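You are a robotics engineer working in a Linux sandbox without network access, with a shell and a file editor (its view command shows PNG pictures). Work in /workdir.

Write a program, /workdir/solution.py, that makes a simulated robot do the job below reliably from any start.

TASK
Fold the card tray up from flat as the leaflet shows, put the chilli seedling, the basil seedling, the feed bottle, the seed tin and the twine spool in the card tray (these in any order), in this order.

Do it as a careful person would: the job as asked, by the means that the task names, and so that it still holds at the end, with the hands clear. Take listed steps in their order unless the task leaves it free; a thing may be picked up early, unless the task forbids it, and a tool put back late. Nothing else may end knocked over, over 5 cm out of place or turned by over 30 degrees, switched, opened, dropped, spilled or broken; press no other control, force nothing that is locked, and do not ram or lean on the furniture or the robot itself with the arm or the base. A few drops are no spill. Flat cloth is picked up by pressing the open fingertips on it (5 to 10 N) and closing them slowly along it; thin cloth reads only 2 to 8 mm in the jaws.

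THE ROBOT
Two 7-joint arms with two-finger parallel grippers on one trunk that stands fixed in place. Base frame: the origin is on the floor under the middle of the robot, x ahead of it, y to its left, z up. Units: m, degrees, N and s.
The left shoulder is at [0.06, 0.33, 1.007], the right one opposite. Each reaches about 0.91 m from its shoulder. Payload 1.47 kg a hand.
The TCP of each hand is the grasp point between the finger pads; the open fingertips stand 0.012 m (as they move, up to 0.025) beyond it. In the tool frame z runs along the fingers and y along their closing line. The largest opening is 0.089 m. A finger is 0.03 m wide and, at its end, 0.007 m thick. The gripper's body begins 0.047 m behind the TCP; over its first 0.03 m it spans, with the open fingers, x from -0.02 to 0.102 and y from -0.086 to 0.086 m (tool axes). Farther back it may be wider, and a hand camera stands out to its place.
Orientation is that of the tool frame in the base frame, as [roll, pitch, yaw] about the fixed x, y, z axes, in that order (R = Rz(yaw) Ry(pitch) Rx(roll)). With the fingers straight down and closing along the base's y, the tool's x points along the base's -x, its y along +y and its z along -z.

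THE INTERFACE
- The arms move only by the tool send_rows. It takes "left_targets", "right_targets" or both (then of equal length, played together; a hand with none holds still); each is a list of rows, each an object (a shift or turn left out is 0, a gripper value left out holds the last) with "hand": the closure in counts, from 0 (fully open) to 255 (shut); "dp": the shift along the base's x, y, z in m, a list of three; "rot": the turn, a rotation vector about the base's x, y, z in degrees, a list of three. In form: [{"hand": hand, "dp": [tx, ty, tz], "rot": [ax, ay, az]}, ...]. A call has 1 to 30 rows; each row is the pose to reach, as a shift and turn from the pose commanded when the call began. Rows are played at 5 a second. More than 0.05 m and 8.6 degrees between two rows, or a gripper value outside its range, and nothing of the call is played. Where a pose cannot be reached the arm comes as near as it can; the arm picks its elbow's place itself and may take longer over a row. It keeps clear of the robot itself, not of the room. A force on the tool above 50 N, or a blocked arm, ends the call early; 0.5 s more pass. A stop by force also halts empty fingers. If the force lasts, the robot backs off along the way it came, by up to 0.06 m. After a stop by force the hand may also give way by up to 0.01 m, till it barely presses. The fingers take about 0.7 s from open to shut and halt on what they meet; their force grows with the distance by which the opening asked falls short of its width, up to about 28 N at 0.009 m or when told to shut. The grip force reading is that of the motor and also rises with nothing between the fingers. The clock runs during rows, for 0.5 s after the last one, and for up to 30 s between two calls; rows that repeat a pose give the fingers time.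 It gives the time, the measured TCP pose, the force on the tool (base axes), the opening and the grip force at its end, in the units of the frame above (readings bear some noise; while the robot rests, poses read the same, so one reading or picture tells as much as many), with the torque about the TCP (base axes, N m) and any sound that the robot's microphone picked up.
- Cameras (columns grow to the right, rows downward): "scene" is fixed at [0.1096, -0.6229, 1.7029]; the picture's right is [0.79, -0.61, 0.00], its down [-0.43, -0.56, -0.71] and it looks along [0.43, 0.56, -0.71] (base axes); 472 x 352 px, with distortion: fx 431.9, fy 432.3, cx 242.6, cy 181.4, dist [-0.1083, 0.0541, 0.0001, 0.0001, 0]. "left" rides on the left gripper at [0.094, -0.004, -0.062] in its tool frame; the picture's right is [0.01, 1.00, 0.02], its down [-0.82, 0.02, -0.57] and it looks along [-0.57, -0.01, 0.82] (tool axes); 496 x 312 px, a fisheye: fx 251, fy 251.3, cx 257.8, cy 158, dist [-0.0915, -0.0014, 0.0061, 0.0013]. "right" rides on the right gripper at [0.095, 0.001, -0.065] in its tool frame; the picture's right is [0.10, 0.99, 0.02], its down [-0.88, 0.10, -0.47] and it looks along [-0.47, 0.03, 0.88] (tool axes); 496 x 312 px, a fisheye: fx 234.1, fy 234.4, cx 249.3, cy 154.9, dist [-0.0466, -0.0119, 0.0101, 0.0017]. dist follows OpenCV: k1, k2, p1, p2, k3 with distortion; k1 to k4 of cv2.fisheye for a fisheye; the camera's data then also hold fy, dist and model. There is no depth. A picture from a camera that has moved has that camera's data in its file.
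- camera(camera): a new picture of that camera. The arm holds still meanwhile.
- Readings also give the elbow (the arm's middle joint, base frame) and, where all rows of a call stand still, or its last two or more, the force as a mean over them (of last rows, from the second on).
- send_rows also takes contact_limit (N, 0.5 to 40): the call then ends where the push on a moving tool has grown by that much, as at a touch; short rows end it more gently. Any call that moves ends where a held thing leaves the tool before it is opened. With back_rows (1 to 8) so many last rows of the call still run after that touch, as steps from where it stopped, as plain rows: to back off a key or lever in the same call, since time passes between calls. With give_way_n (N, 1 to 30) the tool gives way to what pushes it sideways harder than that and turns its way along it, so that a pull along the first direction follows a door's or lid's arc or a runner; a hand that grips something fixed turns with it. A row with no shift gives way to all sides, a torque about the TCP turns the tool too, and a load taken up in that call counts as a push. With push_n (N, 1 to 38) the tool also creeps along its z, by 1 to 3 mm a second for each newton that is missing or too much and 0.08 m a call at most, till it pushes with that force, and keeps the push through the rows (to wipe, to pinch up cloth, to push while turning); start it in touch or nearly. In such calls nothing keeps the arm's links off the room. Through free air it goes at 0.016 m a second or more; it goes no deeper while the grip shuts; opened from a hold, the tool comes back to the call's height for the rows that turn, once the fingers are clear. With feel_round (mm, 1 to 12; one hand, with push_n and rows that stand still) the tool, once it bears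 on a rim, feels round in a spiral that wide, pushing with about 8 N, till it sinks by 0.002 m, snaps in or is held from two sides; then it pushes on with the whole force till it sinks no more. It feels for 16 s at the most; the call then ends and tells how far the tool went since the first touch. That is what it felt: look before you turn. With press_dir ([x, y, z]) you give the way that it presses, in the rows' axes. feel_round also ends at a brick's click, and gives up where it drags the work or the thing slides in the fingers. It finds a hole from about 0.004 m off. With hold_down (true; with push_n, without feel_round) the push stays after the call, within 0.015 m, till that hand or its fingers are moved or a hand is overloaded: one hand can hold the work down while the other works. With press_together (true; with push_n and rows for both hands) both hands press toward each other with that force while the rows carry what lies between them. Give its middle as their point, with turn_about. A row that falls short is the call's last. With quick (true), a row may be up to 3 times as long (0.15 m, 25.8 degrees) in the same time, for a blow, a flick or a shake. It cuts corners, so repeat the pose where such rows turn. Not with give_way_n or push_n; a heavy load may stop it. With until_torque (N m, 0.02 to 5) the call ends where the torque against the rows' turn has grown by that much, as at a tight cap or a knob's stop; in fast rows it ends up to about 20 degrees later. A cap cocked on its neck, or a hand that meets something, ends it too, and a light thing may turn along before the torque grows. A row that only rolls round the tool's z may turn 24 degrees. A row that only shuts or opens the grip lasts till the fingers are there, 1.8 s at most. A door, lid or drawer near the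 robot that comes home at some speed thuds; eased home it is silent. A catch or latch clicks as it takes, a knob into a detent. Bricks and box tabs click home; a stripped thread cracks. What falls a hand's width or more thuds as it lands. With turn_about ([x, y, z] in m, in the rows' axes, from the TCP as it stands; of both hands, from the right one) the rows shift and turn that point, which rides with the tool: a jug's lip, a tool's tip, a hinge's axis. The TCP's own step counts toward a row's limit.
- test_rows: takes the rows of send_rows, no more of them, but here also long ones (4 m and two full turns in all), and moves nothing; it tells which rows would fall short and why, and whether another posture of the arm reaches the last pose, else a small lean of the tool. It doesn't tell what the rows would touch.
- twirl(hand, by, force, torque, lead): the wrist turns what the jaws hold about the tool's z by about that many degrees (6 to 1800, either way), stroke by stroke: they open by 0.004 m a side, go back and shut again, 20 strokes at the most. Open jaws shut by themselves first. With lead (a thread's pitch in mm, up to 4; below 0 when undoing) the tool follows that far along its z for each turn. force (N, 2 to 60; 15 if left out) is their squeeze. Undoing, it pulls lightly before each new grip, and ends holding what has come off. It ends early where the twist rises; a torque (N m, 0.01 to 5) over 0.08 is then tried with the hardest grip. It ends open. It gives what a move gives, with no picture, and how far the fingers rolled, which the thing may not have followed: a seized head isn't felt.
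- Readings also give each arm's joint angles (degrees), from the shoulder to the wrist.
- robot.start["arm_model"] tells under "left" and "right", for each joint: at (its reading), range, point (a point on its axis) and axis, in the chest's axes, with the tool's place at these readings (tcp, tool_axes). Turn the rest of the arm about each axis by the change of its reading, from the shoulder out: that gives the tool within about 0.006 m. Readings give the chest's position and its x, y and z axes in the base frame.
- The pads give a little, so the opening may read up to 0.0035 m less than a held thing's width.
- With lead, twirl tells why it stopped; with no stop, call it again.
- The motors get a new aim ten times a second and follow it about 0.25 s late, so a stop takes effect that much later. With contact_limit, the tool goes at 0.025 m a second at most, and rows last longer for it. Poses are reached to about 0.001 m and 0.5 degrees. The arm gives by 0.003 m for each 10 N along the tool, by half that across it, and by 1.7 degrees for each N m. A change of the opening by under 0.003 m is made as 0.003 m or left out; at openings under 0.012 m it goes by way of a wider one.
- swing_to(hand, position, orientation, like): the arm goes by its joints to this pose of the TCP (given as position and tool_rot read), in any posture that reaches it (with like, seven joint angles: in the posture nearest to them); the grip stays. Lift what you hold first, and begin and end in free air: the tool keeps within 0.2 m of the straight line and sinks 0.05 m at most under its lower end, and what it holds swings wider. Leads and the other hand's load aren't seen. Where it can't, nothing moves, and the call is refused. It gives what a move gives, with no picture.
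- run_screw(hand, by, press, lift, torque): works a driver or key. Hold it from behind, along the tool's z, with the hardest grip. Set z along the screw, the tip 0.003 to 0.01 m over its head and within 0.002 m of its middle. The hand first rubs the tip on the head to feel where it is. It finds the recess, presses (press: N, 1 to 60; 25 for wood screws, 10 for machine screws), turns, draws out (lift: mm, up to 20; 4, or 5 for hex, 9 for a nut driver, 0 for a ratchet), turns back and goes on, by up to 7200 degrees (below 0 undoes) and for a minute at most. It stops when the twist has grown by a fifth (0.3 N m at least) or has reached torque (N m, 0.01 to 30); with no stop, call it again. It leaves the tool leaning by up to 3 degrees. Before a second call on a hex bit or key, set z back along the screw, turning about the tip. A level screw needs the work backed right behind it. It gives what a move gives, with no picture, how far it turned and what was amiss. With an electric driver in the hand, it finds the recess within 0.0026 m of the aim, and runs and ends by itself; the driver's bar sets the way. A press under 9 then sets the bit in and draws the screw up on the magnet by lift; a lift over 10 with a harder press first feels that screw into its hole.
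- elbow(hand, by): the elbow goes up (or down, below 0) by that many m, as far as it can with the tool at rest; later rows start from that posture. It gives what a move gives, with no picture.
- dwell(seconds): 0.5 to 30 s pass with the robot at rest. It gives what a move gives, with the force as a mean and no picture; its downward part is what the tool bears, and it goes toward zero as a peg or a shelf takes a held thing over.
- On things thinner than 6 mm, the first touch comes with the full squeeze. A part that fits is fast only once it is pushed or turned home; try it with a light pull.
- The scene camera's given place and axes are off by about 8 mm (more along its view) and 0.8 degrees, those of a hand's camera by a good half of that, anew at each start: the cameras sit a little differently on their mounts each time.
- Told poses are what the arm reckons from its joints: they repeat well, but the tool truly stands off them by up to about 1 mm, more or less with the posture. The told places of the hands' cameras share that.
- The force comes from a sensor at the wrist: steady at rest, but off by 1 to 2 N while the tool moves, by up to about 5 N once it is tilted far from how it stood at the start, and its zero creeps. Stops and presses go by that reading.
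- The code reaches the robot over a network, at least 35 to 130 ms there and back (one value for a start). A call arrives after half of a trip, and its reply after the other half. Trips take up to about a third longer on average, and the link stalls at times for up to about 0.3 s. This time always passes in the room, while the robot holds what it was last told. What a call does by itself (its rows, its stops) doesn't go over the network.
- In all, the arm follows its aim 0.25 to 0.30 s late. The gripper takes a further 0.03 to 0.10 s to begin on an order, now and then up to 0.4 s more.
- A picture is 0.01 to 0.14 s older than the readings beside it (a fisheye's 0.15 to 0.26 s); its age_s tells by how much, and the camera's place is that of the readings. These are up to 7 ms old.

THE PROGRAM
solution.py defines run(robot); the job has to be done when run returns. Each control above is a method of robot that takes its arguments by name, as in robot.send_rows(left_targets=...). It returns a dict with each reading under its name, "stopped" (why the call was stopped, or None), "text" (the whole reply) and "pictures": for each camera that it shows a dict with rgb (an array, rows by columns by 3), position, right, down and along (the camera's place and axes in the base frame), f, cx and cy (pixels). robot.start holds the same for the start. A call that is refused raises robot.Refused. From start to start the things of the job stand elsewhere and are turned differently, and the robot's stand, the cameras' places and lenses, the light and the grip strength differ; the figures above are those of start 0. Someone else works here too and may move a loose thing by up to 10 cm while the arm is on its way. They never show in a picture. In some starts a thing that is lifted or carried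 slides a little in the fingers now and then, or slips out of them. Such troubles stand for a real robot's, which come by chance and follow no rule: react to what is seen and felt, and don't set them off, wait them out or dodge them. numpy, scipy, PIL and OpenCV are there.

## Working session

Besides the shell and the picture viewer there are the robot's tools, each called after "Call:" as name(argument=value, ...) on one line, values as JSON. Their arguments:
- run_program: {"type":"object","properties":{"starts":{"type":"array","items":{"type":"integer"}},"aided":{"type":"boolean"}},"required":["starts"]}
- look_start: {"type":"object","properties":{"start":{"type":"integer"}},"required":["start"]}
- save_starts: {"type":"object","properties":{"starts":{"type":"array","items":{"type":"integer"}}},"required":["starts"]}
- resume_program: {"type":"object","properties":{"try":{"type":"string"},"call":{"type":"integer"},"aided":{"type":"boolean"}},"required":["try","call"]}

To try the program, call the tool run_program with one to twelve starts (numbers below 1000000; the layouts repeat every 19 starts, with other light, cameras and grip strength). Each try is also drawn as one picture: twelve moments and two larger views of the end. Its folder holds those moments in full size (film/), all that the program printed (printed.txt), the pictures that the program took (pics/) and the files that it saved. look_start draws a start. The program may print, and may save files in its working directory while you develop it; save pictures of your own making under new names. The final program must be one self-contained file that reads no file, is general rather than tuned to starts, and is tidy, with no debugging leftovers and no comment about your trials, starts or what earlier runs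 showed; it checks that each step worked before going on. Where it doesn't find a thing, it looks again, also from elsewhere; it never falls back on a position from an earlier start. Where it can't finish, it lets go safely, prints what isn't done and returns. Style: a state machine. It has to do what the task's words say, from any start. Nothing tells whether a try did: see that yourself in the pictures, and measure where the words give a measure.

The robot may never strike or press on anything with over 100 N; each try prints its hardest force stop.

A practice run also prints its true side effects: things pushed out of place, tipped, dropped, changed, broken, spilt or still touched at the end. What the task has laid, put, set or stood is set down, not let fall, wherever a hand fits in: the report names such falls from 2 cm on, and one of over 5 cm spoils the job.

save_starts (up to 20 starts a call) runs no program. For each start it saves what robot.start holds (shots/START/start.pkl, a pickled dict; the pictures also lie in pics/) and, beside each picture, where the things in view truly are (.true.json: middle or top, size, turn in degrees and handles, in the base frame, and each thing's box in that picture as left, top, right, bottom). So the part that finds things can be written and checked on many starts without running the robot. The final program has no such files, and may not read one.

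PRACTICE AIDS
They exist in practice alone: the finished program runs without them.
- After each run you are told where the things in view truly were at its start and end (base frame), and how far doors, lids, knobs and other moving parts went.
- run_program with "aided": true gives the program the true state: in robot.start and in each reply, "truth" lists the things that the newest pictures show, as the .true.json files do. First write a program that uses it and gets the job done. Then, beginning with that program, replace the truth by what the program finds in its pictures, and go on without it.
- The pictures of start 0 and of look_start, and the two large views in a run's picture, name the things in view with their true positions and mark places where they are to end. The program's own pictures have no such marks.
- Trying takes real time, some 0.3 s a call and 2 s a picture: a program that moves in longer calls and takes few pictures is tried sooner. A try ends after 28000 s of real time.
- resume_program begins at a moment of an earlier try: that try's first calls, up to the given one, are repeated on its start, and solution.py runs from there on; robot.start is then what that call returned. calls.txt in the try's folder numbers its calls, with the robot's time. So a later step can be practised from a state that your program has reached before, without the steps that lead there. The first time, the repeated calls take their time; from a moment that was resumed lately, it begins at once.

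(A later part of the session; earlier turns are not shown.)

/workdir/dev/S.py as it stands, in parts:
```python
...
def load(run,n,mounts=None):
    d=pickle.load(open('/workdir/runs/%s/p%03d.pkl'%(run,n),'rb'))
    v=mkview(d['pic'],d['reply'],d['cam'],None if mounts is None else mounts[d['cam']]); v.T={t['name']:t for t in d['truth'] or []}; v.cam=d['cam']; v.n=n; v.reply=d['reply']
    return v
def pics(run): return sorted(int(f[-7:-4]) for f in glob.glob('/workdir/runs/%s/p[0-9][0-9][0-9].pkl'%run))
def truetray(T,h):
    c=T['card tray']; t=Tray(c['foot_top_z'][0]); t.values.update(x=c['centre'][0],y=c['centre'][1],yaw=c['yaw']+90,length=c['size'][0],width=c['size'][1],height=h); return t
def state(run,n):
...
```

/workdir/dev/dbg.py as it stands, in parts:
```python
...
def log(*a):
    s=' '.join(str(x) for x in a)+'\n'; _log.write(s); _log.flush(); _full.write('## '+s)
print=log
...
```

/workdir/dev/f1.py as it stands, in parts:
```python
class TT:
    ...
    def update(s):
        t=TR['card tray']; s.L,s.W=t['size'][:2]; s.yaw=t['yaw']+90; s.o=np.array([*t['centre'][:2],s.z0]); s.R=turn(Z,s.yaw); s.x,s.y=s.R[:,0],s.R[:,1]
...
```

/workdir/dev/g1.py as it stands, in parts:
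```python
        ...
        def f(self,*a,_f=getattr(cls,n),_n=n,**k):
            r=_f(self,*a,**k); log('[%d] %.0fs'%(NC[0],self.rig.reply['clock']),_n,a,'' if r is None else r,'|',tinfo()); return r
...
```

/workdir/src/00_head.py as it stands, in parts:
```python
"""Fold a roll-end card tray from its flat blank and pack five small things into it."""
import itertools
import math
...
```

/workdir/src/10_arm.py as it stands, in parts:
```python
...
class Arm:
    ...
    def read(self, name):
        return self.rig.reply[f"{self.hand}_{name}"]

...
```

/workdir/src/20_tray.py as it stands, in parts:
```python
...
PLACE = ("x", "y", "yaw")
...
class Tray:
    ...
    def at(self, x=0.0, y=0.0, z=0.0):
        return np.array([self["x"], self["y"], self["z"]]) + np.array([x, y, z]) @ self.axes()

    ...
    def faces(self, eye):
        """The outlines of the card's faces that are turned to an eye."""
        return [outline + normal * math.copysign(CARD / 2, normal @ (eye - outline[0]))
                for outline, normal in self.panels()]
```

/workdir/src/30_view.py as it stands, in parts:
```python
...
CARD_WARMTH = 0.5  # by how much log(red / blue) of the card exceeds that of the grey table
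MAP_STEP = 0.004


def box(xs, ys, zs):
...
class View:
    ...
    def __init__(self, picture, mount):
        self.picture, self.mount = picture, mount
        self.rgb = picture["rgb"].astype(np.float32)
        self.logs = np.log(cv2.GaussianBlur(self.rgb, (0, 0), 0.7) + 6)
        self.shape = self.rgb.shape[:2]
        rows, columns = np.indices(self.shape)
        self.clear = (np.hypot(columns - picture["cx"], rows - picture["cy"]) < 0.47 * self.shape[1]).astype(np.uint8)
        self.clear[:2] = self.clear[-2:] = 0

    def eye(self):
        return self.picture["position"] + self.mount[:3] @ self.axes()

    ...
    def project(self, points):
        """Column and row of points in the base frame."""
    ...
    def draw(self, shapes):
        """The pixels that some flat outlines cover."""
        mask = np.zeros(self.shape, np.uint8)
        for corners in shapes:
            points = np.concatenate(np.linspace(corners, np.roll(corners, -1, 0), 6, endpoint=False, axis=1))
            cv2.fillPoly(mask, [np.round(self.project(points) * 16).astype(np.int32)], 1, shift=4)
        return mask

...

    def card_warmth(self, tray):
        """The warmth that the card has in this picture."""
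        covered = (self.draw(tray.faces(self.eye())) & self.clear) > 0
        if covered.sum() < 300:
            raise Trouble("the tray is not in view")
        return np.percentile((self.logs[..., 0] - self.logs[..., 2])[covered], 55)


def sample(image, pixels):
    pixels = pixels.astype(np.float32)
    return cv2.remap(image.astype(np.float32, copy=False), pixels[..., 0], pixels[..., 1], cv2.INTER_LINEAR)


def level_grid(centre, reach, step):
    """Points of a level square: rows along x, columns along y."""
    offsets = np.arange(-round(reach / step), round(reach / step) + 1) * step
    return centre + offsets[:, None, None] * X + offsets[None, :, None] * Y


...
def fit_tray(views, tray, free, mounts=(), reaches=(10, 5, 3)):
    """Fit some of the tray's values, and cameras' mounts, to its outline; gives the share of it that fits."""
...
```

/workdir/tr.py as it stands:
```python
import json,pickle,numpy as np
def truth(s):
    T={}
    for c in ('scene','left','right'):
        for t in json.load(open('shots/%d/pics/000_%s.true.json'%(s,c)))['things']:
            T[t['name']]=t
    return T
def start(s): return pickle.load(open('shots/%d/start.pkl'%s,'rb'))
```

Call:
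run_program(starts=[3,6,9], aided=true)

```text
start 3: the program ran to its end; ended at 223 s after 177 calls; force stops 0; side effects: none; picture: runs/032_start3/film.png
truly, at the start (base frame, m): card tray middle [0.437, 0.192, 0.748], turned -134.0 degrees; chilli seedling middle [0.375, -0.056, 0.795], turned -22.0 degrees; card tray inside top [0.44, 0.189, 0.749], turned -134.0 degrees; basil seedling middle [0.385, -0.135, 0.795], turned -145.0 degrees; feed bottle middle [0.53, -0.12, 0.793], turned -110.0 degrees; seed tin middle [0.439, -0.091, 0.776], turned -68.0 degrees; twine spool middle [0.454, -0.157, 0.78], turned 176.0 degrees; card tray back wall middle [0.503, 0.128, 0.748], turned to 0.0 degrees (shut 90.0, open 0.0); card tray front wall middle [0.371, 0.256, 0.748], turned to 0.0 degrees (shut 90.0, open 0.0); card tray right outer wall middle [0.34, 0.093, 0.748], turned to 0.0 degrees (shut 90.0, open 0.0); parts board middle [0.431, -0.117, 0.75], turned -108.0 degrees; card tray right back ear middle [0.406, 0.03, 0.748], turned to 0.0 degrees (shut 90.0, open 0.0); card tray right front ear middle [0.276, 0.156, 0.748], turned to 0.0 degrees (shut 90.0, open 0.0); card tray right wall top middle [0.32, 0.071, 0.748], turned to 0.0 degrees (shut 90.0, open 0.0); card tray left outer wall middle [0.533, 0.291, 0.748], turned to 0.0 degrees (shut 90.0, open 0.0); card tray left back ear middle [0.598, 0.227, 0.748], turned to 0.0 degrees (shut 90.0, open 0.0)
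truly, at the end (base frame, m): card tray middle [0.437, 0.192, 0.748], turned -134.0 degrees; chilli seedling middle [0.375, -0.056, 0.795], turned -22.0 degrees; card tray inside top [0.44, 0.189, 0.749], turned -134.0 degrees; basil seedling middle [0.385, -0.134, 0.795], turned -145.0 degrees; feed bottle middle [0.531, -0.119, 0.793], turned -111.0 degrees; seed tin middle [0.439, -0.09, 0.776], turned -68.0 degrees; twine spool middle [0.455, -0.157, 0.78], turned 175.0 degrees; parts board middle [0.431, -0.117, 0.75], turned -108.0 degrees; card tray right back ear middle [0.406, 0.03, 0.748], turned to 0.0 degrees (shut 90.0, open 0.0); seed cloth middle [0.634, -0.351, 0.771], its own corners [[0.535, -0.33, 0.76], [0.609, -0.359, 0.747], [0.727, -0.37, 0.747], [0.627, -0.311, 0.785]], 14% lying open; card tray right inner wall middle [0.299, 0.05, 0.748], turned to 0.0 degrees (shut 90.0, open 0.0); card tray right wall top middle [0.32, 0.071, 0.748], turned to 0.0 degrees (shut 90.0, open 0.0); card tray right outer wall middle [0.34, 0.093, 0.748], turned to 0.0 degrees (shut 90.0, open 0.0); card tray left front ear middle [0.467, 0.354, 0.748], turned to 0.0 degrees (shut 90.0, open 0.0); card tray front wall middle [0.371, 0.256, 0.748], turned to 0.0 degrees (shut 90.0, open 0.0); card tray left outer wall middle [0.533, 0.291, 0.748], turned to 0.0 degrees (shut 90.0, open 0.0)
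truly, parts that move: card tray back wall turns from 90 (shut) to 0 (open) degrees: 0 at the start, 0 to 0 on the way, 0 at the end; card tray front wall turns from 90 (shut) to 0 (open) degrees: 0 at the start, 0 to 0 on the way, 0 at the end; card tray right outer wall turns from 90 (shut) to 0 (open) degrees: 0 at the start, 0 to 0 on the way, 0 at the end; card tray right back ear turns from 90 (shut) to 0 (open) degrees: 0 at the start, 0 to 0 on the way, 0 at the end; card tray right front ear turns from 90 (shut) to 0 (open) degrees: 0 at the start, 0 to 0 on the way, 0 at the end; card tray right wall top turns from 90 (shut) to 0 (open) degrees: 0 at the start, 0 to 0 on the way, 0 at the end; card tray left outer wall turns from 90 (shut) to 0 (open) degrees: 0 at the start, 0 to 0 on the way, 0 at the end; card tray left back ear turns from 90 (shut) to 0 (open) degrees: 0 at the start, 0 to 0 on the way, 0 at the end

start 6: the program ran to its end; ended at 347 s after 261 calls; force stops 0; side effects: none; picture: runs/032_start6/film.png
truly, at the start (base frame, m): card tray middle [0.51, 0.192, 0.739], turned -52.0 degrees; chilli seedling middle [0.461, -0.132, 0.783], turned -114.0 degrees; card tray inside top [0.513, 0.194, 0.741], turned -52.0 degrees; basil seedling middle [0.499, -0.217, 0.783], turned -3.0 degrees; feed bottle middle [0.634, -0.126, 0.786], turned 82.0 degrees; seed tin middle [0.552, -0.135, 0.766], turned -23.0 degrees; twine spool middle [0.603, -0.198, 0.769], turned -117.0 degrees; parts board middle [0.543, -0.175, 0.742], turned -86.0 degrees; card tray left outer wall middle [0.421, 0.306, 0.739], turned to 0.0 degrees (shut 90.0, open 0.0); card tray left front ear middle [0.347, 0.247, 0.739], turned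 to 0.0 degrees (shut 90.0, open 0.0); card tray left wall top middle [0.401, 0.331, 0.739], turned to 0.0 degrees (shut 90.0, open 0.0); card tray front wall middle [0.434, 0.133, 0.739], turned to 0.0 degrees (shut 90.0, open 0.0); card tray left inner wall middle [0.383, 0.355, 0.739], turned to 0.0 degrees (shut 90.0, open 0.0); card tray right front ear middle [0.524, 0.02, 0.739], turned to 0.0 degrees (shut 90.0, open 0.0); card tray left back ear middle [0.496, 0.364, 0.739], turned to 0.0 degrees (shut 90.0, open 0.0); card tray back wall middle [0.586, 0.251, 0.739], turned to 0.0 degrees (shut 90.0, open 0.0)
truly, at the end (base frame, m): card tray middle [0.51, 0.192, 0.739], turned -52.0 degrees; chilli seedling middle [0.461, -0.132, 0.783], turned -110.0 degrees; card tray inside top [0.513, 0.194, 0.741], turned -52.0 degrees; basil seedling middle [0.499, -0.216, 0.783], turned 1.0 degrees; feed bottle middle [0.634, -0.126, 0.786], turned 82.0 degrees; seed tin middle [0.552, -0.136, 0.766], turned -21.0 degrees; twine spool middle [0.603, -0.198, 0.769], turned -114.0 degrees; parts board middle [0.543, -0.174, 0.742], turned -86.0 degrees; seed cloth middle [0.785, -0.34, 0.762], its own corners [[0.685, -0.342, 0.752], [0.763, -0.354, 0.739], [0.88, -0.338, 0.739], [0.77, -0.302, 0.776]], 14% lying open; card tray right inner wall middle [0.637, 0.029, 0.739], turned to 0.0 degrees (shut 90.0, open 0.0); card tray right front ear middle [0.524, 0.02, 0.739], turned to 0.0 degrees (shut 90.0, open 0.0); card tray right wall top middle [0.619, 0.053, 0.739], turned to 0.0 degrees (shut 90.0, open 0.0); card tray right outer wall middle [0.599, 0.077, 0.739], turned to 0.0 degrees (shut 90.0, open 0.0); card tray left outer wall middle [0.421, 0.306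, 0.739], turned to 0.0 degrees (shut 90.0, open 0.0); card tray left wall top middle [0.401, 0.331, 0.739], turned to 0.0 degrees (shut 90.0, open 0.0); card tray left back ear middle [0.496, 0.364, 0.739], turned to 0.0 degrees (shut 90.0, open 0.0)
truly, parts that move: card tray left outer wall turns from 90 (shut) to 0 (open) degrees: 0 at the start, 0 to 0 on the way, 0 at the end; card tray left front ear turns from 90 (shut) to 0 (open) degrees: 0 at the start, 0 to 0 on the way, 0 at the end; card tray left wall top turns from 90 (shut) to 0 (open) degrees: 0 at the start, 0 to 0 on the way, 0 at the end; card tray front wall turns from 90 (shut) to 0 (open) degrees: 0 at the start, 0 to 0 on the way, 0 at the end; card tray left inner wall turns from 90 (shut) to 0 (open) degrees: 0 at the start, 0 to 0 on the way, 0 at the end; card tray right front ear turns from 90 (shut) to 0 (open) degrees: 0 at the start, 0 to 0 on the way, 0 at the end; card tray left back ear turns from 90 (shut) to 0 (open) degrees: 0 at the start, 0 to 0 on the way, 0 at the end; card tray back wall turns from 90 (shut) to 0 (open) degrees: 0 at the start, 0 to 0 on the way, 0 at the end

start 9: the program ran to its end; ended at 308 s after 237 calls; force stops 0; side effects: none; picture: runs/032_start9/film.png
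truly, at the start (base frame, m): card tray middle [0.573, 0.201, 0.745], turned -127.0 degrees; chilli seedling middle [0.494, -0.121, 0.789], turned 0.0 degrees; card tray inside top [0.577, 0.198, 0.746], turned -127.0 degrees; basil seedling middle [0.51, -0.192, 0.789], turned -95.0 degrees; feed bottle middle [0.622, -0.137, 0.79], turned 142.0 degrees; seed tin middle [0.551, -0.135, 0.773], turned -85.0 degrees; twine spool middle [0.582, -0.218, 0.775], turned -76.0 degrees; card tray right front ear middle [0.405, 0.145, 0.745], turned to 0.0 degrees (shut 90.0, open 0.0); card tray right outer wall middle [0.485, 0.085, 0.745], turned to 0.0 degrees (shut 90.0, open 0.0); card tray right wall top middle [0.466, 0.06, 0.745], turned to 0.0 degrees (shut 90.0, open 0.0); card tray right inner wall middle [0.448, 0.036, 0.745], turned to 0.0 degrees (shut 90.0, open 0.0); card tray front wall middle [0.492, 0.262, 0.745], turned to 0.0 degrees (shut 90.0, open 0.0); card tray right back ear middle [0.565, 0.024, 0.745], turned to 0.0 degrees (shut 90.0, open 0.0); card tray back wall middle [0.654, 0.139, 0.745], turned to 0.0 degrees (shut 90.0, open 0.0); card tray left front ear middle [0.582, 0.378, 0.745], turned to 0.0 degrees (shut 90.0, open 0.0); parts board middle [0.553, -0.167, 0.748], turned -98.0 degrees
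truly, at the end (base frame, m): card tray middle [0.573, 0.201, 0.745], turned -127.0 degrees; chilli seedling middle [0.495, -0.121, 0.789], turned -1.0 degrees; card tray inside top [0.577, 0.198, 0.746], turned -127.0 degrees; basil seedling middle [0.51, -0.191, 0.789], turned -91.0 degrees; feed bottle middle [0.622, -0.137, 0.79], turned 144.0 degrees; seed tin middle [0.551, -0.136, 0.773], turned -90.0 degrees; twine spool middle [0.582, -0.218, 0.775], turned -73.0 degrees; parts board middle [0.553, -0.167, 0.748], turned -98.0 degrees; seed cloth middle [0.681, -0.403, 0.768], its own corners [[0.588, -0.365, 0.757], [0.655, -0.406, 0.744], [0.769, -0.438, 0.744], [0.682, -0.362, 0.782]], 14% lying open; card tray right back ear middle [0.565, 0.024, 0.745], turned to 0.0 degrees (shut 90.0, open 0.0); card tray front wall middle [0.492, 0.262, 0.745], turned to 0.0 degrees (shut 90.0, open 0.0); card tray right inner wall middle [0.448, 0.036, 0.745], turned to 0.0 degrees (shut 90.0, open 0.0); card tray right wall top middle [0.466, 0.06, 0.745], turned to 0.0 degrees (shut 90.0, open 0.0); card tray right front ear middle [0.405, 0.145, 0.745], turned to 0.0 degrees (shut 90.0, open 0.0); card tray right outer wall middle [0.485, 0.085, 0.745], turned to 0.0 degrees (shut 90.0, open 0.0); card tray left front ear middle [0.582, 0.378, 0.745], turned to 0.0 degrees (shut 90.0, open 0.0)
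truly, parts that move: card tray right front ear turns from 90 (shut) to 0 (open) degrees: 0 at the start, 0 to 0 on the way, 0 at the end; card tray right outer wall turns from 90 (shut) to 0 (open) degrees: 0 at the start, 0 to 0 on the way, 0 at the end; card tray right wall top turns from 90 (shut) to 0 (open) degrees: 0 at the start, 0 to 0 on the way, 0 at the end; card tray right inner wall turns from 90 (shut) to 0 (open) degrees: 0 at the start, 0 to 0 on the way, 0 at the end; card tray front wall turns from 90 (shut) to 0 (open) degrees: 0 at the start, 0 to 0 on the way, 0 at the end; card tray right back ear turns from 90 (shut) to 0 (open) degrees: 0 at the start, 0 to 0 on the way, 0 at the end; card tray back wall turns from 90 (shut) to 0 (open) degrees: 0 at the start, 0 to 0 on the way, 0 at the end; card tray left front ear turns from 90 (shut) to 0 (open) degrees: 0 at the start, 0 to 0 on the way, 0 at the end
```

```bash
cd /workdir && for s in 3 6 9; do dev/lg 032_start$s 260; echo; done
```

```text
chilli seedling [0.039, 0.04, 0.081] 3
-2:-1.7/0.0N -1:-0.9/0.1N 0:0.2/0.1N 1:0.6/0.8N 2:1.4/2.4N 3:2.1/3.7N
up w 0.0361 2.4 [ 1.   0.9 -3.1]
0.049000000000000044 [0.039, 0.04, 0.081] 0
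basil seedling [0.039, 0.04, 0.081] 4
  [67] right ['stopped in row 1 (right hand): the held thing left the tool
-2:-1.7/0.1N -1:-0.9/0.0N 0:0.2/0.1N 1:0.6/1.1N 2:2.1/3.3N 3:1.8/2.9N 4:2.5/3.5N
up w 0.0361 2.0 [ 0.2  0.1 -1.2]
0.049000000000000044 [0.039, 0.04, 0.081] 0
feed bottle [0.035, 0.035, 0.078] 3
-2:-1.9/0.1N -1:-0.7/0.0N 0:0.0/0.0N 1:0.0/2.2N 2:0.4/3.2N 3:0.4/5.3N
up w 0.0346 4.8 [ 0.2  0.2 -0.9]
0.051000000000000045 [0.035, 0.035, 0.078] 0
seed tin [0.041, 0.041, 0.043] 3
-2:-2.3/0.1N -1:-1.2/0.1N 0:0.0/0.1N 1:1.1/0.1N 2:1.1/1.7N 3:1.1/17.9N
up w 0.0399 18.0 [ 0.1  0.  -0.3]
0.051000000000000045 [0.041, 0.041, 0.043] 0
twine spool [0.038, 0.038, 0.051] 3
-2:-1.9/0.0N -1:-0.8/0.0N 0:0.0/0.0N 1:0.4/2.3N 2:0.4/18.0N 3:0.4/18.5N
up w 0.0376 18.1 [-0.1 -0.1 -0.3]
0.051000000000000045 [0.038, 0.038, 0.051] 0

chilli seedling [0.036, 0.037, 0.075] 5
-2:-1.9/0.0N -1:-1.2/0.2N 0:0.0/0.0N 1:0.5/0.4N 2:2.0/0.8N 3:2.9/1.5N 4:3.1/1.7N 5:4.1/2.8N
up w 0.0316 2.9 [-0.1 -0.1 -0.8]
0.050000000000000044 [0.036, 0.037, 0.075] 0
basil seedling [0.036, 0.037, 0.075] 6
-2:-1.6/0.1N -1:-0.4/0.1N 0:0.5/0.5N 1:0.8/0.9N 2:2.9/1.6N 3:2.4/0.9N 4:4.1/2.7N 5:4.1/2.4N 6:4.8/4.1N
up w 0.0312 3.1 [-0.3  0.2 -1.2]
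0.050000000000000044 [0.036, 0.037, 0.075] 0
feed bottle [0.035, 0.035, 0.08] 30
-2:-1.7/0.0N -1:-1.0/0.2N 0:-0.2/0.9N 1:-0.2/3.9N 2:-0.2/5.4N 3:0.2/7.3N 4:0.2/12.1N 5:0.7/15.1N 6:0.7/15.6N 7:0.7/21.3N 8:1.0/26.4N 9:1.0/26.6N 10:0.7/23.3N 30:1.0/27.5N
up w 0.034 27.9 [-0.3 -0.1 -1.5]
0.049000000000000044 [0.035, 0.035, 0.08] 0
seed tin [0.039, 0.039, 0.041] 30
-2:-2.3/0.1N -1:-1.4/0.1N 0:-0.1/0.1N 1:0.6/0.1N 2:1.4/0.7N 3:1.4/18.1N 4:1.4/17.5N 5:1.4/18.5N 6:1.4/18.4N 7:1.4/16.2N 8:1.4/22.1N 9:1.4/27.3N 10:1.4/27.3N 30:1.4/27.8N
up w 0.0376 28.4 [ 0.   0.1 -0.3]
0.050000000000000044 [0.039, 0.039, 0.041] 0
twine spool [0.037, 0.037, 0.047] 30
-2:-2.1/0.1N -1:-1.4/0.1N 0:-0.2/0.0N 1:0.3/0.6N 2:0.3/18.0N 3:0.6/18.1N 4:0.6/17.8N 5:0.6/18.6N 6:0.6/16.0N 7:0.6/22.3N 8:0.6/27.8N 9:0.6/27.2N 10:0.6/25.4N 30:0.6/27.7N
up w 0.0364 27.9 [-0.1  0.1 -0.2]
0.050000000000000044 [0.037, 0.037, 0.047] 0

chilli seedling [0.035, 0.036, 0.073] 8
-2:-2.6/0.0N -1:-0.6/0.0N 0:0.2/0.4N 1:1.0/0.2N 2:1.4/1.1N 3:1.8/0.8N 4:3.0/1.6N 5:3.8/3.1N 6:4.6/4.4N 7:5.0/5.1N 8:5.4/6.2N
up w 0.0296 6.5 [-0.4  0.2 -1.3]
0.050000000000000044 [0.035, 0.036, 0.073] 0
basil seedling [0.035, 0.036, 0.073] 10
-2:-1.8/0.1N -1:-1.0/0.0N 0:0.2/0.1N 1:0.6/0.1N 2:1.8/1.5N 3:2.6/1.5N 4:3.0/1.7N 5:4.2/2.9N 6:4.6/3.3N 7:5.4/4.9N 8:6.2/6.5N 9:6.6/6.9N 10:6.6/7.5N
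up w 0.0284 7.7 [-0.2  0.  -0.1]
0.050000000000000044 [0.035, 0.036, 0.073] 0
feed bottle [0.032, 0.032, 0.076] 6
-2:-1.6/0.0N -1:-0.8/0.0N 0:0.4/0.1N 1:0.8/0.6N 2:1.2/2.0N 3:1.2/4.0N 4:1.2/6.1N 5:1.2/8.4N 6:1.6/13.9N
up w 0.0304 13.7 [ 0.   0.3 -0.6]
0.051000000000000045 [0.032, 0.032, 0.076] 0
seed tin [0.041, 0.041, 0.043] 6
-2:-1.8/0.1N -1:-0.6/0.1N 0:0.2/0.1N 1:1.0/0.6N 2:1.0/1.3N 3:1.0/18.5N 4:1.0/18.9N 5:1.4/18.2N 6:1.4/18.4N
up w 0.0396 18.2 [ 0.2  0.  -0.4]
0.051000000000000045 [0.041, 0.041, 0.043] 0
twine spool [0.039, 0.039, 0.046] 6
-2:-1.4/0.0N -1:-0.6/0.0N 0:-0.2/0.9N 1:-0.2/2.4N 2:-0.2/17.6N 3:0.2/17.0N 4:0.2/17.6N 5:0.2/18.6N 6:0.2/18.9N
up w 0.0388 18.1 [ 0.1  0.1 -0.4]
0.051000000000000045 [0.039, 0.039, 0.046] 0
```

```bash
cd /workdir && cat > dev/t8.py <<'EOF'
from S import *
STEP=0.00125
def edge_field(view,grid):
    pixels=view.project(grid); logs=sample(view.logs,pixels); clear=sample(view.clear,pixels)>0.99
    g=(cv2.Sobel(logs,cv2.CV_32F,0,1)+1j*cv2.Sobel(logs,cv2.CV_32F,1,0))/8
    return clear*(g*g).sum(2)/((np.abs(g)**2).sum(2)+EPS**2),clear
EPS=float(sys.argv[1])
def circles(views,centre,reach):
    best=0;arg=0
    off=level_grid(np.zeros(3),0.025,STEP)@[1,1j,0]; out=[];keys=[]
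    for z in np.arange(0.03,0.095,0.003):
        grid=level_grid(centre+z*Z,reach,STEP); F=[edge_field(v,grid) for v in views]
        field=sum(f for f,_ in F)/len(views)
        for r in np.arange(0.0095,0.0225,0.001):
            if (z>0.066)!=(r<0.0145): continue
            ring=np.maximum(0,1-np.abs(np.abs(off)-r)/STEP); k=ring*np.exp(2j*np.angle(off))/ring.sum()
            out.append(cv2.filter2D(field.real,-1,k.real)+cv2.filter2D(field.imag,-1,k.imag)); keys.append((z,r))
    out=np.array(out); m=out.max(0); res=[]
    for i in range(7):
        a,b=np.unravel_index(m.argmax(),m.shape); z,r=keys[out[:,a,b].argmax()]
        res.append((m[a,b],np.r_[grid[a,b,:2],centre[2]+z],r)); cv2.circle(m,(b,a),int(0.03/STEP),0,-1)
    return res
ITEMS=('chilli seedling','basil seedling','feed bottle','seed tin','twine spool')
for run in sorted(glob.glob('/workdir/runs/03[12]*')):
    run=run.split('/')[-1]; vs=[load(run,n) for n in pics(run)[1:4]]; T={}
    for v in vs: T.update(v.T)
    c=np.mean([T[n]['centre'] for n in ITEMS],0); c[2]=T['seed tin']['foot_top_z'][0]-0.008
    t0=time.time(); res=circles(vs,c,0.2); print(run,'%.1fs'%(time.time()-t0)); L=[]
    for m,p,r in res:
        n=min(ITEMS,key=lambda n:np.linalg.norm(p[:2]-T[n]['centre'][:2])); d=p[:2]-T[n]['centre'][:2]
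        g=level_grid(p,0.6*r,0.002); col=np.median([np.median(sample(v.logs,v.project(g)),(0,1)) for v in vs],0)
        if np.linalg.norm(d)>0.02: L.append('  x %.2f'%m); continue
        L.append('  %s %.2f e%.0f z%.0f(%.0f) r%.1f(%.1f) l%.1f w%.2f g%.2f'%(n[:3],m,np.linalg.norm(d)*1e3,(p[2]-T[n]['foot_top_z'][0])*1e3,T[n]['size'][2]*1e3,r*1e3,T[n]['size'][0]*500,col.mean(),col[0]-col[2],col[1]-(col[0]+col[2])/2))
    print(''.join(sorted(L)))
EOF
python3 dev/t8.py 0.03
```

```text
031_start0 2.4s
  bas 0.49 e2 z40(79) r18.5(19.0) l4.3 w0.29 g-0.05  chi 0.42 e2 z37(79) r19.5(19.0) l4.4 w0.29 g-0.01  fee 0.67 e1 z82(77) r9.5(16.5) l4.9 w-0.09 g0.38  see 0.75 e0 z43(40) r18.5(19.0) l5.3 w-0.03 g-0.01  twi 0.54 e0 z55(52) r19.5(19.5) l4.8 w0.27 g-0.03  x 0.29  x 0.33
031_start1 2.4s
  bas 0.46 e2 z31(76) r18.5(18.0) l4.0 w0.46 g0.01  chi 0.48 e1 z31(76) r18.5(18.0) l4.1 w0.39 g0.24  fee 0.77 e2 z76(79) r11.5(18.0) l4.6 w-0.14 g0.41  see 0.80 e2 z34(40) r19.5(19.0) l5.1 w0.05 g-0.01  twi 0.55 e2 z46(49) r18.5(19.0) l4.5 w0.42 g0.02  x 0.33  x 0.37
031_start10 2.3s
  bas 0.35 e2 z25(71) r19.5(17.0) l4.4 w0.33 g-0.05  chi 0.36 e3 z28(71) r17.5(17.0) l4.4 w0.37 g0.06  fee 0.62 e3 z70(75) r10.5(17.0) l5.0 w-0.08 g0.41  see 0.70 e3 z37(43) r20.5(20.5) l5.4 w0.01 g0.04  twi 0.38 e1 z46(50) r17.5(17.5) l4.9 w0.33 g0.03  x 0.30  x 0.32
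031_start13 2.3s
  bas 0.37 e7 z22(72) r18.5(17.5) l4.2 w0.56 g0.17  chi 0.44 e5 z31(72) r18.5(17.5) l4.2 w0.55 g0.24  fee 0.69 e2 z79(76) r9.5(16.0) l4.8 w-0.11 g0.56  see 0.74 e2 z37(40) r19.5(19.0) l5.2 w0.08 g0.10  twi 0.51 e1 z46(46) r17.5(18.0) l4.6 w0.52 g0.14  x 0.35  x 0.38
031_start2 2.2s
  chi 0.38 e4 z31(74) r16.5(17.5) l4.1 w0.22 g0.12  fee 0.59 e1 z64(70) r10.5(16.5) l4.7 w-0.19 g0.34  see 0.72 e2 z34(39) r18.5(18.5) l5.1 w-0.10 g-0.03  twi 0.47 e3 z43(48) r17.5(18.5) l4.6 w0.20 g-0.05  x 0.30  x 0.33  x 0.33
031_start4 2.2s
  bas 0.36 e7 z31(81) r19.5(19.5) l4.2 w0.38 g0.00  fee 0.49 e6 z25(76) r21.5(17.5) l5.1 w0.11 g-0.00  see 0.65 e3 z43(43) r16.5(20.5) l5.5 w0.04 g-0.03  twi 0.38 e5 z46(45) r16.5(17.0) l4.7 w0.37 g-0.01  x 0.32  x 0.32  x 0.34
031_start5 2.2s
  bas 0.54 e3 z49(80) r18.5(19.0) l4.2 w0.32 g-0.05  chi 0.54 e2 z49(80) r18.5(19.0) l4.3 w0.35 g-0.01  fee 0.62 e4 z79(80) r11.5(17.5) l4.9 w-0.05 g0.32  see 0.85 e0 z52(40) r18.5(19.0) l5.3 w-0.02 g-0.01  twi 0.47 e5 z64(50) r14.5(18.0) l4.8 w0.31 g-0.04  x 0.35  x 0.37
031_start8 2.3s
  chi 0.37 e18 z64(74) r9.5(17.5) l4.8 w0.22 g0.17  fee 0.47 e3 z25(78) r19.5(16.0) l5.1 w-0.00 g0.20  see 0.49 e6 z37(39) r18.5(18.5) l5.4 w-0.08 g0.04  twi 0.44 e7 z40(45) r18.5(19.5) l4.6 w0.24 g0.05  x 0.38  x 0.38  x 0.40
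032_start3 2.2s
  bas 0.65 e1 z40(81) r19.5(19.5) l4.2 w0.33 g-0.11  chi 0.59 e1 z40(81) r19.5(19.5) l4.3 w0.37 g0.04  fee 0.82 e1 z79(78) r11.5(17.5) l4.8 w-0.01 g0.35  see 0.96 e1 z46(43) r20.5(20.5) l5.4 w0.02 g-0.05  twi 0.68 e2 z55(51) r17.5(19.0) l4.7 w0.32 g-0.08  x 0.31  x 0.32
032_start6 2.2s
  chi 0.36 e12 z28(75) r18.5(18.0) l4.3 w0.44 g-0.02  fee 0.45 e10 z67(80) r11.5(17.5) l4.5 w-0.16 g0.43  see 0.44 e13 z28(41) r21.5(19.5) l5.3 w-0.02 g-0.04  x 0.35  x 0.36  x 0.40  x 0.40
032_start9 2.3s
  chi 0.36 e15 z37(73) r17.5(17.5) l4.2 w0.20 g0.02  fee 0.62 e7 z58(76) r10.5(16.0) l4.8 w-0.19 g0.39  see 0.68 e7 z22(43) r21.5(20.5) l5.2 w-0.10 g0.02  twi 0.49 e5 z22(46) r20.5(19.5) l4.7 w0.19 g0.00  x 0.31  x 0.35  x 0.40
```

```bash
cd /workdir && cat > dev/t9.py <<'EOF'
from S import *
M={}
for run in sorted(glob.glob('/workdir/runs/03[12]*')):
    run=run.split('/')[-1]; m={'right':np.zeros(6)}; ps=pics(run); vs=[load(run,n,m) for n in (ps if len(ps)<12 else ps[:4]+ps[4::3])]; T=tr.truth(int(run.split('start')[1]))
    t=truetray(T,0.055); sh=fit_tray(vs,t,PLACE+('height',),[m['right']],(20,14,8,4,3)); print(run,'%.2f'%sh,m['right'],t.at()[:2]-T['card tray']['centre'][:2]); M[run]=m
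pickle.dump(M,open('dev/M.pkl','wb'))
EOF
python3 dev/t9.py; sed -i "s/vs=\[load(run,n) for/vs=[load(run,n,pickle.load(open('dev\/M.pkl','rb'))[run]) for/" dev/t8.py; python3 dev/t8.py 0.03 | grep -v start | sed -E 's/ l[0-9.]+ w[-0-9.]+ g[-0-9.]+//g'
```

```text
031_start0 0.98 [-0.0007 -0.004   0.0057  0.0095  0.0034 -0.0078] [-0.0006 -0.0007]
031_start1 0.82 [ 0.0004  0.0018 -0.0015 -0.0037 -0.006  -0.0031] [-0.0008 -0.0004]
031_start10 0.90 [ 0.0035  0.      0.0017  0.0027 -0.0021 -0.0028] [-0.0001 -0.0016]Traceback (most recent call last):
  File "/workdir/dev/t9.py", line 5, in <module>
    t=truetray(T,0.055); sh=fit_tray(vs,t,PLACE+('height',),[m['right']],(20,14,8,4,3)); print(run,'%.2f'%sh,m['right'],t.at()[:2]-T['card tray']['centre'][:2]); M[run]=m
                            ~~~~~~~~^^^^^^^^^^^^^^^^^^^^^^^^^^^^^^^^^^^^^^^^^^^^^^^^^^^
  File "/workdir/src/30_view.py", line 179, in fit_tray
    edges = [find_edges(view, tray, reach) for view in views]
             ~~~~~~~~~~^^^^^^^^^^^^^^^^^^^
  File "/workdir/src/30_view.py", line 150, in find_edges
    warmth = view.card_warmth(tray)
  File "/workdir/src/30_view.py", line 71, in card_warmth
    raise Trouble("the tray is not in view")
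S.Trouble: the tray is not in view
Traceback (most recent call last):
  File "/workdir/dev/t8.py", line 25, in <module>
    run=run.split('/')[-1]; vs=[load(run,n,pickle.load(open('dev/M.pkl','rb'))[run]) for n in pics(run)[1:4]]; T={}
                                                       ~~~~^^^^^^^^^^^^^^^^^^
FileNotFoundError: [Errno 2] No such file or directory: 'dev/M.pkl'
```

```bash
cd /workdir && python3 - <<'EOF'
s=open('src/30_view.py').read()
old=s[s.index("        covered = (self.draw(tray.faces(self.eye())) & self.clear) > 0"):s.index("def sample(")]
new='''        covered = (self.draw(tray.faces(self.eye())) & self.clear) > 0
        warmth = self.logs[..., 0] - self.logs[..., 2]
        return np.percentile(warmth[covered], 55) if covered.sum() > 300 else CARD_WARMTH


'''
open('src/30_view.py','w').write(s.replace(old,new))
EOF
python3 dev/t9.py; grep -c M.pkl dev/t8.py; python3 dev/t8.py 0.03 | grep -v start | sed -E 's/ l[0-9.]+ w[-0-9.]+ g[-0-9.]+//g'
```

```text
031_start0 0.98 [-0.0007 -0.004   0.0057  0.0095  0.0034 -0.0078] [-0.0006 -0.0007]
031_start1 0.82 [ 0.0004  0.0018 -0.0015 -0.0037 -0.006  -0.0031] [-0.0008 -0.0004]
031_start10 0.90 [ 0.0035  0.      0.0017  0.0027 -0.0021 -0.0028] [-0.0001 -0.0016]
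031_start13 0.99 [ 0.0037  0.0017  0.0011 -0.006   0.0008  0.0051] [ 0.0006 -0.    ]
031_start2 0.98 [ 0.002   0.003  -0.006  -0.0015 -0.006   0.0029] [-0.0002 -0.0016]
031_start4 0.98 [-0.0044 -0.0016 -0.0002  0.0033  0.0002  0.0054] [-0.0011 -0.0029]
031_start5 0.96 [-0.0026 -0.0052  0.0026 -0.0019 -0.0027 -0.0066] [-0.0013  0.0006]
031_start8 0.98 [-0.0032  0.0009  0.0014  0.0023  0.0028  0.004 ] [ 0.0021 -0.0015]
032_start3 0.97 [ 0.0016 -0.0003  0.0038 -0.0065  0.0078 -0.0013] [ 0.0004 -0.0021]
032_start6 0.98 [ 0.0095  0.0017  0.0095 -0.0047 -0.0031  0.0112] [-0.0002 -0.0002]
032_start9 0.96 [ 0.0037  0.0072  0.0065  0.0114  0.0006 -0.0076] [ 0.0002 -0.0005]
1
  bas 0.55 e0 z37(79) r18.5(19.0)  chi 0.52 e2 z37(79) r19.5(19.0)  fee 0.81 e1 z79(77) r9.5(16.5)  see 0.88 e0 z37(40) r19.5(19.0)  twi 0.62 e0 z52(52) r17.5(19.5)  x 0.32  x 0.34
  bas 0.55 e0 z34(76) r18.5(18.0)  chi 0.61 e1 z34(76) r18.5(18.0)  fee 0.80 e0 z79(79) r11.5(18.0)  see 0.90 e0 z40(40) r19.5(19.0)  twi 0.62 e1 z49(49) r17.5(19.0)  x 0.33  x 0.35
  bas 0.56 e1 z31(71) r17.5(17.0)  chi 0.54 e1 z31(71) r17.5(17.0)  fee 0.76 e1 z76(75) r9.5(17.0)  see 0.93 e1 z43(43) r20.5(20.5)  twi 0.55 e1 z52(50) r16.5(17.5)  x 0.30  x 0.34
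  bas 0.58 e1 z34(72) r17.5(17.5)  chi 0.51 e1 z34(72) r17.5(17.5)  fee 0.75 e1 z79(76) r9.5(16.0)  see 0.91 e0 z40(40) r19.5(19.0)  twi 0.65 e0 z46(46) r16.5(18.0)  x 0.31  x 0.38
  bas 0.46 e2 z34(74) r17.5(17.5)  chi 0.63 e0 z34(74) r17.5(17.5)  fee 0.74 e1 z70(70) r9.5(16.5)  see 0.92 e0 z40(39) r18.5(18.5)  twi 0.68 e1 z49(48) r17.5(18.5)  x 0.29  x 0.32
  bas 0.57 e0 z37(81) r19.5(19.5)  chi 0.44 e1 z37(81) r19.5(19.5)  fee 0.77 e1 z79(76) r9.5(17.5)  see 0.93 e0 z43(43) r20.5(20.5)  twi 0.53 e0 z46(45) r15.5(17.0)  x 0.36  x 0.39
  bas 0.57 e1 z37(80) r19.5(19.0)  chi 0.56 e0 z37(80) r19.5(19.0)  fee 0.80 e2 z82(80) r9.5(17.5)  see 0.87 e3 z40(40) r18.5(19.0)  twi 0.67 e2 z52(50) r16.5(18.0)  x 0.35  x 0.39
  bas 0.53 e1 z34(74) r17.5(17.5)  chi 0.62 e2 z34(74) r18.5(17.5)  fee 0.70 e1 z79(78) r9.5(16.0)  see 0.88 e0 z37(39) r18.5(18.5)  twi 0.68 e1 z46(45) r18.5(19.5)  x 0.41  x 0.43
  bas 0.66 e1 z37(81) r19.5(19.5)  chi 0.62 e1 z37(81) r19.5(19.5)  fee 0.85 e1 z76(78) r10.5(17.5)  see 0.97 e1 z40(43) r20.5(20.5)  twi 0.67 e2 z49(51) r17.5(19.0)  x 0.32  x 0.33
  bas 0.54 e1 z34(75) r17.5(18.0)  chi 0.49 e0 z34(75) r17.5(18.0)  fee 0.76 e1 z82(80) r10.5(17.5)  see 0.92 e1 z40(41) r19.5(19.5)  twi 0.60 e2 z49(47) r17.5(18.5)  x 0.36  x 0.40
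  bas 0.52 e1 z34(73) r17.5(17.5)  chi 0.58 e0 z34(73) r17.5(17.5)  fee 0.76 e0 z76(76) r9.5(16.0)  see 0.91 e1 z43(43) r20.5(20.5)  twi 0.68 e1 z46(46) r18.5(19.5)  x 0.32  x 0.33
```

```bash
cd /workdir && cat > src/35_things.py <<'EOF'
# ---------------------------------------------------------------- the things

BOARD = 0.008
FINE_STEP = 0.00125
# Each kind's round top (height, radius, radius of a hole, colour as brightness, warmth and greenness),
# how many there are, their whole height and width, and the grip that they need.
Kind = collections.namedtuple("Kind", "name top radius hole colour count height width grip")
TIN = Kind("seed tin", 0.041, 0.0195, 0, (0.65, 0.0, 0.0), 1, 0.044, 0.040, 8.0)
BOTTLE = Kind("feed bottle", 0.077, 0.0103, 0, (0.15, -0.1, 0.4), 1, 0.082, 0.035, 8.0)
SEEDLING = Kind("seedling", 0.035, 0.018, 0, (-0.6, 0.35, 0.0), 2, 0.083, 0.038, 2.3)
SPOOL = Kind("twine spool", 0.049, 0.0175, 0.0053, (0.1, 0.33, 0.0), 1, 0.053, 0.038, 8.0)
KINDS = (TIN, BOTTLE, SEEDLING, SPOOL)
Thing = collections.namedtuple("Thing", "kind top radius match")


def top_matches(views, kind, grid, radii):
    """For each radius, how well each point of a level grid suits the middle of a thing's top."""
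    edges, coloured = 0, 0
    for view in views:
        pixels = view.project(grid)
        logs, share = sample(view.logs, pixels), (sample(view.clear, pixels) > 0.99) / len(views)
        slope = (cv2.Sobel(logs, cv2.CV_32F, 0, 1) + 1j * cv2.Sobel(logs, cv2.CV_32F, 1, 0)) / 8
        edge = (slope ** 2).sum(2) / ((np.abs(slope) ** 2).sum(2) + 0.03 ** 2)
        edges = edges + share * np.array([edge, edge ** 2 / (np.abs(edge) + 1e-6)])
        unlike = (view.tints(logs) - kind.colour) / [0.4, 0.17, 0.15]
        coloured = coloured + share * np.exp(-0.5 * (unlike ** 2).sum(2))
    offsets = level_grid(np.zeros(3), 0.025, FINE_STEP) @ [1, 1j, 0]

    def roundness(radius):
        ring = np.maximum(0, 1 - np.abs(np.abs(offsets) - radius) / FINE_STEP)
        kernels = [ring / ring.sum() * np.exp(order * 1j * np.angle(offsets)) for order in (2, 4)]
        return sum(cv2.filter2D(part(edge), -1, part(kernel))
                   for edge, kernel in zip(edges, kernels) for part in (np.real, np.imag)) / 2

    disc = np.abs(offsets) < 0.8 * kind.radius
    likeness = np.minimum(1, 2.5 * cv2.filter2D(coloured, -1, disc / disc.sum()))
    rims = np.array([roundness(radius) for radius in radii])
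    return likeness * ((rims + roundness(kind.hole)) / 2 if kind.hole else rims)


def find_things(views, kinds, centre, reach):
    """The things of some kinds that stand upright within reach of a place on the table."""
    things = []
    for kind in (kind for kind in KINDS if kind in kinds):
        heights, radii = np.arange(0.92 * kind.top, 1.1 * kind.top + BOARD, 0.003), kind.radius * np.linspace(0.9, 1.1, 5)
        grid = level_grid(centre, reach, FINE_STEP)
        matches = np.array([top_matches(views, kind, grid + z * Z, radii) for z in heights])
        for _ in range(kind.count + EXTRA):
            for other in things:
                matches[..., np.linalg.norm((grid - other.top)[..., :2], axis=2) < 0.028] = 0
            best = np.unravel_index(matches.argmax(), matches.shape)
            if matches[best] > LEAST:
                things.append(Thing(kind, grid[best[2:]] + heights[best[0]] * Z, radii[best[1]], matches[best]))
    return things


EXTRA = 0; LEAST = 0.3
EOF
python3 - <<'EOF'
s=open('/workdir/src/00_head.py').read()
open('/workdir/src/00_head.py','w').write(s.replace("import itertools","import collections\nimport itertools"))
s=open('/workdir/src/30_view.py').read()
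s=s.replace('''    def card_warmth(self, tray):''','''    def tints(self, logs):
        """Brightness, warmth and greenness, apart from the exposure and the camera's colour cast."""
        return (logs - self.exposure) @ TINTS - self.cast

    def card_warmth(self, tray):''')
s=s.replace("        self.clear[:2] = self.clear[-2:] = 0\n","        self.clear[:2] = self.clear[-2:] = 0\n        self.exposure, self.cast = np.log(self.rgb[self.clear > 0].mean() + 6), np.zeros(3)\n")
s=s.replace("MAP_STEP = 0.004\n","MAP_STEP = 0.004\nTINTS = np.float32([[1 / 3, 1, -0.5], [1 / 3, 0, 1], [1 / 3, -1, -0.5]])\n")
open('/workdir/src/30_view.py','w').write(s)
EOF
cat > dev/t10.py <<'EOF'
import S
from S import *
S.EXTRA=1; S.LEAST=0.0
ITEMS=('chilli seedling','basil seedling','feed bottle','seed tin','twine spool')
M=pickle.load(open('dev/M.pkl','rb'))
for run in M:
    vs=[load(run,n,M[run]) for n in pics(run)[0:4]]; T={}
    for v in vs: T.update(v.T)
    t=truetray(tr.truth(int(run.split('start')[1])),0.055); v=vs[0]; cc=np.median(v.tints(v.logs)[(v.draw(t.faces(v.eye()))&v.clear)>0],0)
    vs=[vs[int(i)] for i in sys.argv[1]]
    for v in vs: v.cast=(cc-[0,0.40,0.03])*[0,1,1]
    c=np.mean([T[n]['centre'] for n in ITEMS],0); c[2]=T['seed tin']['foot_top_z'][0]-0.008
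    t0=time.time(); res=find_things(vs,KINDS,c,0.2); L=[]
    for th in res:
        n=min(ITEMS,key=lambda n:np.linalg.norm(th.top[:2]-T[n]['centre'][:2])); d=th.top[:2]-T[n]['centre'][:2]
        g=level_grid(th.top,0.55*th.radius,0.002); col=np.median([np.median(v.tints(sample(v.logs,v.project(g))),(0,1)) for v in vs],0)
        if np.linalg.norm(d)>0.02 or th.kind.name not in n: L.append(' x%.2f |'%th.match); continue
        L.append(' %s %.2f e%.0f'%(n[:3],th.match,np.linalg.norm(d)*1e3)+(' (%.1f %.2f %.2f)'%tuple(col) if len(sys.argv)>2 else ''))
    print(run[-7:],'%.1fs'%(time.time()-t0),np.round(cc,2),''.join(L))
EOF
python3 dev/t10.py 123 c
```

```text
_start0 4.1s [ 0.41  0.28 -0.  ]  see 0.82 e0 (0.5 0.10 0.02) x0.37 | x0.09 | x0.07 | bas 0.50 e0 (-0.5 0.40 -0.02) chi 0.49 e1 (-0.5 0.41 0.01) x0.20 | x0.14 | x0.14 |
_start1 3.9s [0.36 0.44 0.06]  see 0.86 e0 (0.6 0.01 -0.04) x0.56 | x0.10 | x0.04 | bas 0.47 e0 (-0.5 0.38 -0.00) x0.22 | x0.16 | x0.13 | x0.13 |
start10 4.0s [0.36 0.36 0.06]  see 0.88 e1 (0.5 0.05 0.01) x0.37 | x0.05 | x0.04 | bas 0.44 e1 (-0.5 0.36 -0.02) x0.19 | x0.13 | x0.14 | x0.12 |
start13 3.9s [0.14 0.54 0.18]  see 0.84 e0 (0.5 -0.05 -0.04) x0.38 | x0.10 | x0.03 | bas 0.48 e1 (-0.7 0.40 -0.03) x0.30 | x0.19 | x0.13 | x0.10 |
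_start2 3.9s [ 0.4   0.22 -0.01]  see 0.86 e0 (0.5 0.09 0.01) x0.54 | x0.05 | x0.05 | bas 0.40 e2 (-0.5 0.39 -0.01) x0.19 | x0.18 | x0.12 | x0.11 |
_start4 4.0s [0.28 0.38 0.02]  see 0.89 e0 (0.7 0.05 -0.03) x0.53 | x0.09 | x0.06 | bas 0.41 e0 (-0.5 0.39 -0.01) x0.22 | chi 0.19 e19 (-0.6 0.43 0.20) x0.14 | x0.12 |
_start5 3.8s [ 0.34  0.33 -0.01]  see 0.80 e3 (0.5 0.05 0.03) x0.40 | x0.10 | x0.09 | chi 0.51 e1 (-0.5 0.40 0.01) bas 0.49 e1 (-0.5 0.36 -0.02) x0.23 | x0.15 | x0.12 |
_start8 3.8s [0.21 0.26 0.08]  see 0.80 e0 (0.5 0.06 -0.00) x0.37 | x0.14 | x0.12 | chi 0.52 e1 (-0.6 0.38 0.01) bas 0.41 e2 (-0.7 0.38 -0.02) x0.35 | x0.15 | x0.13 |
_start3 3.7s [ 0.33  0.31 -0.03]  see 0.94 e1 (0.7 0.12 0.01) x0.53 | x0.03 | x0.03 | bas 0.54 e1 (-0.6 0.43 -0.03) x0.26 | x0.19 | x0.16 | x0.14 |
_start6 3.8s [0.3  0.44 0.01]  see 0.87 e1 (0.6 -0.06 -0.02) x0.43 | x0.09 | x0.05 | bas 0.51 e2 (-0.5 0.36 -0.02) x0.25 | x0.18 | x0.15 | x0.13 |
_start9 3.9s [0.35 0.21 0.03]  see 0.85 e1 (0.5 0.09 0.01) x0.40 | x0.09 | x0.08 | chi 0.47 e0 (-0.5 0.37 0.02) bas 0.43 e1 (-0.6 0.37 -0.01) x0.28 | x0.17 | x0.16 |
```

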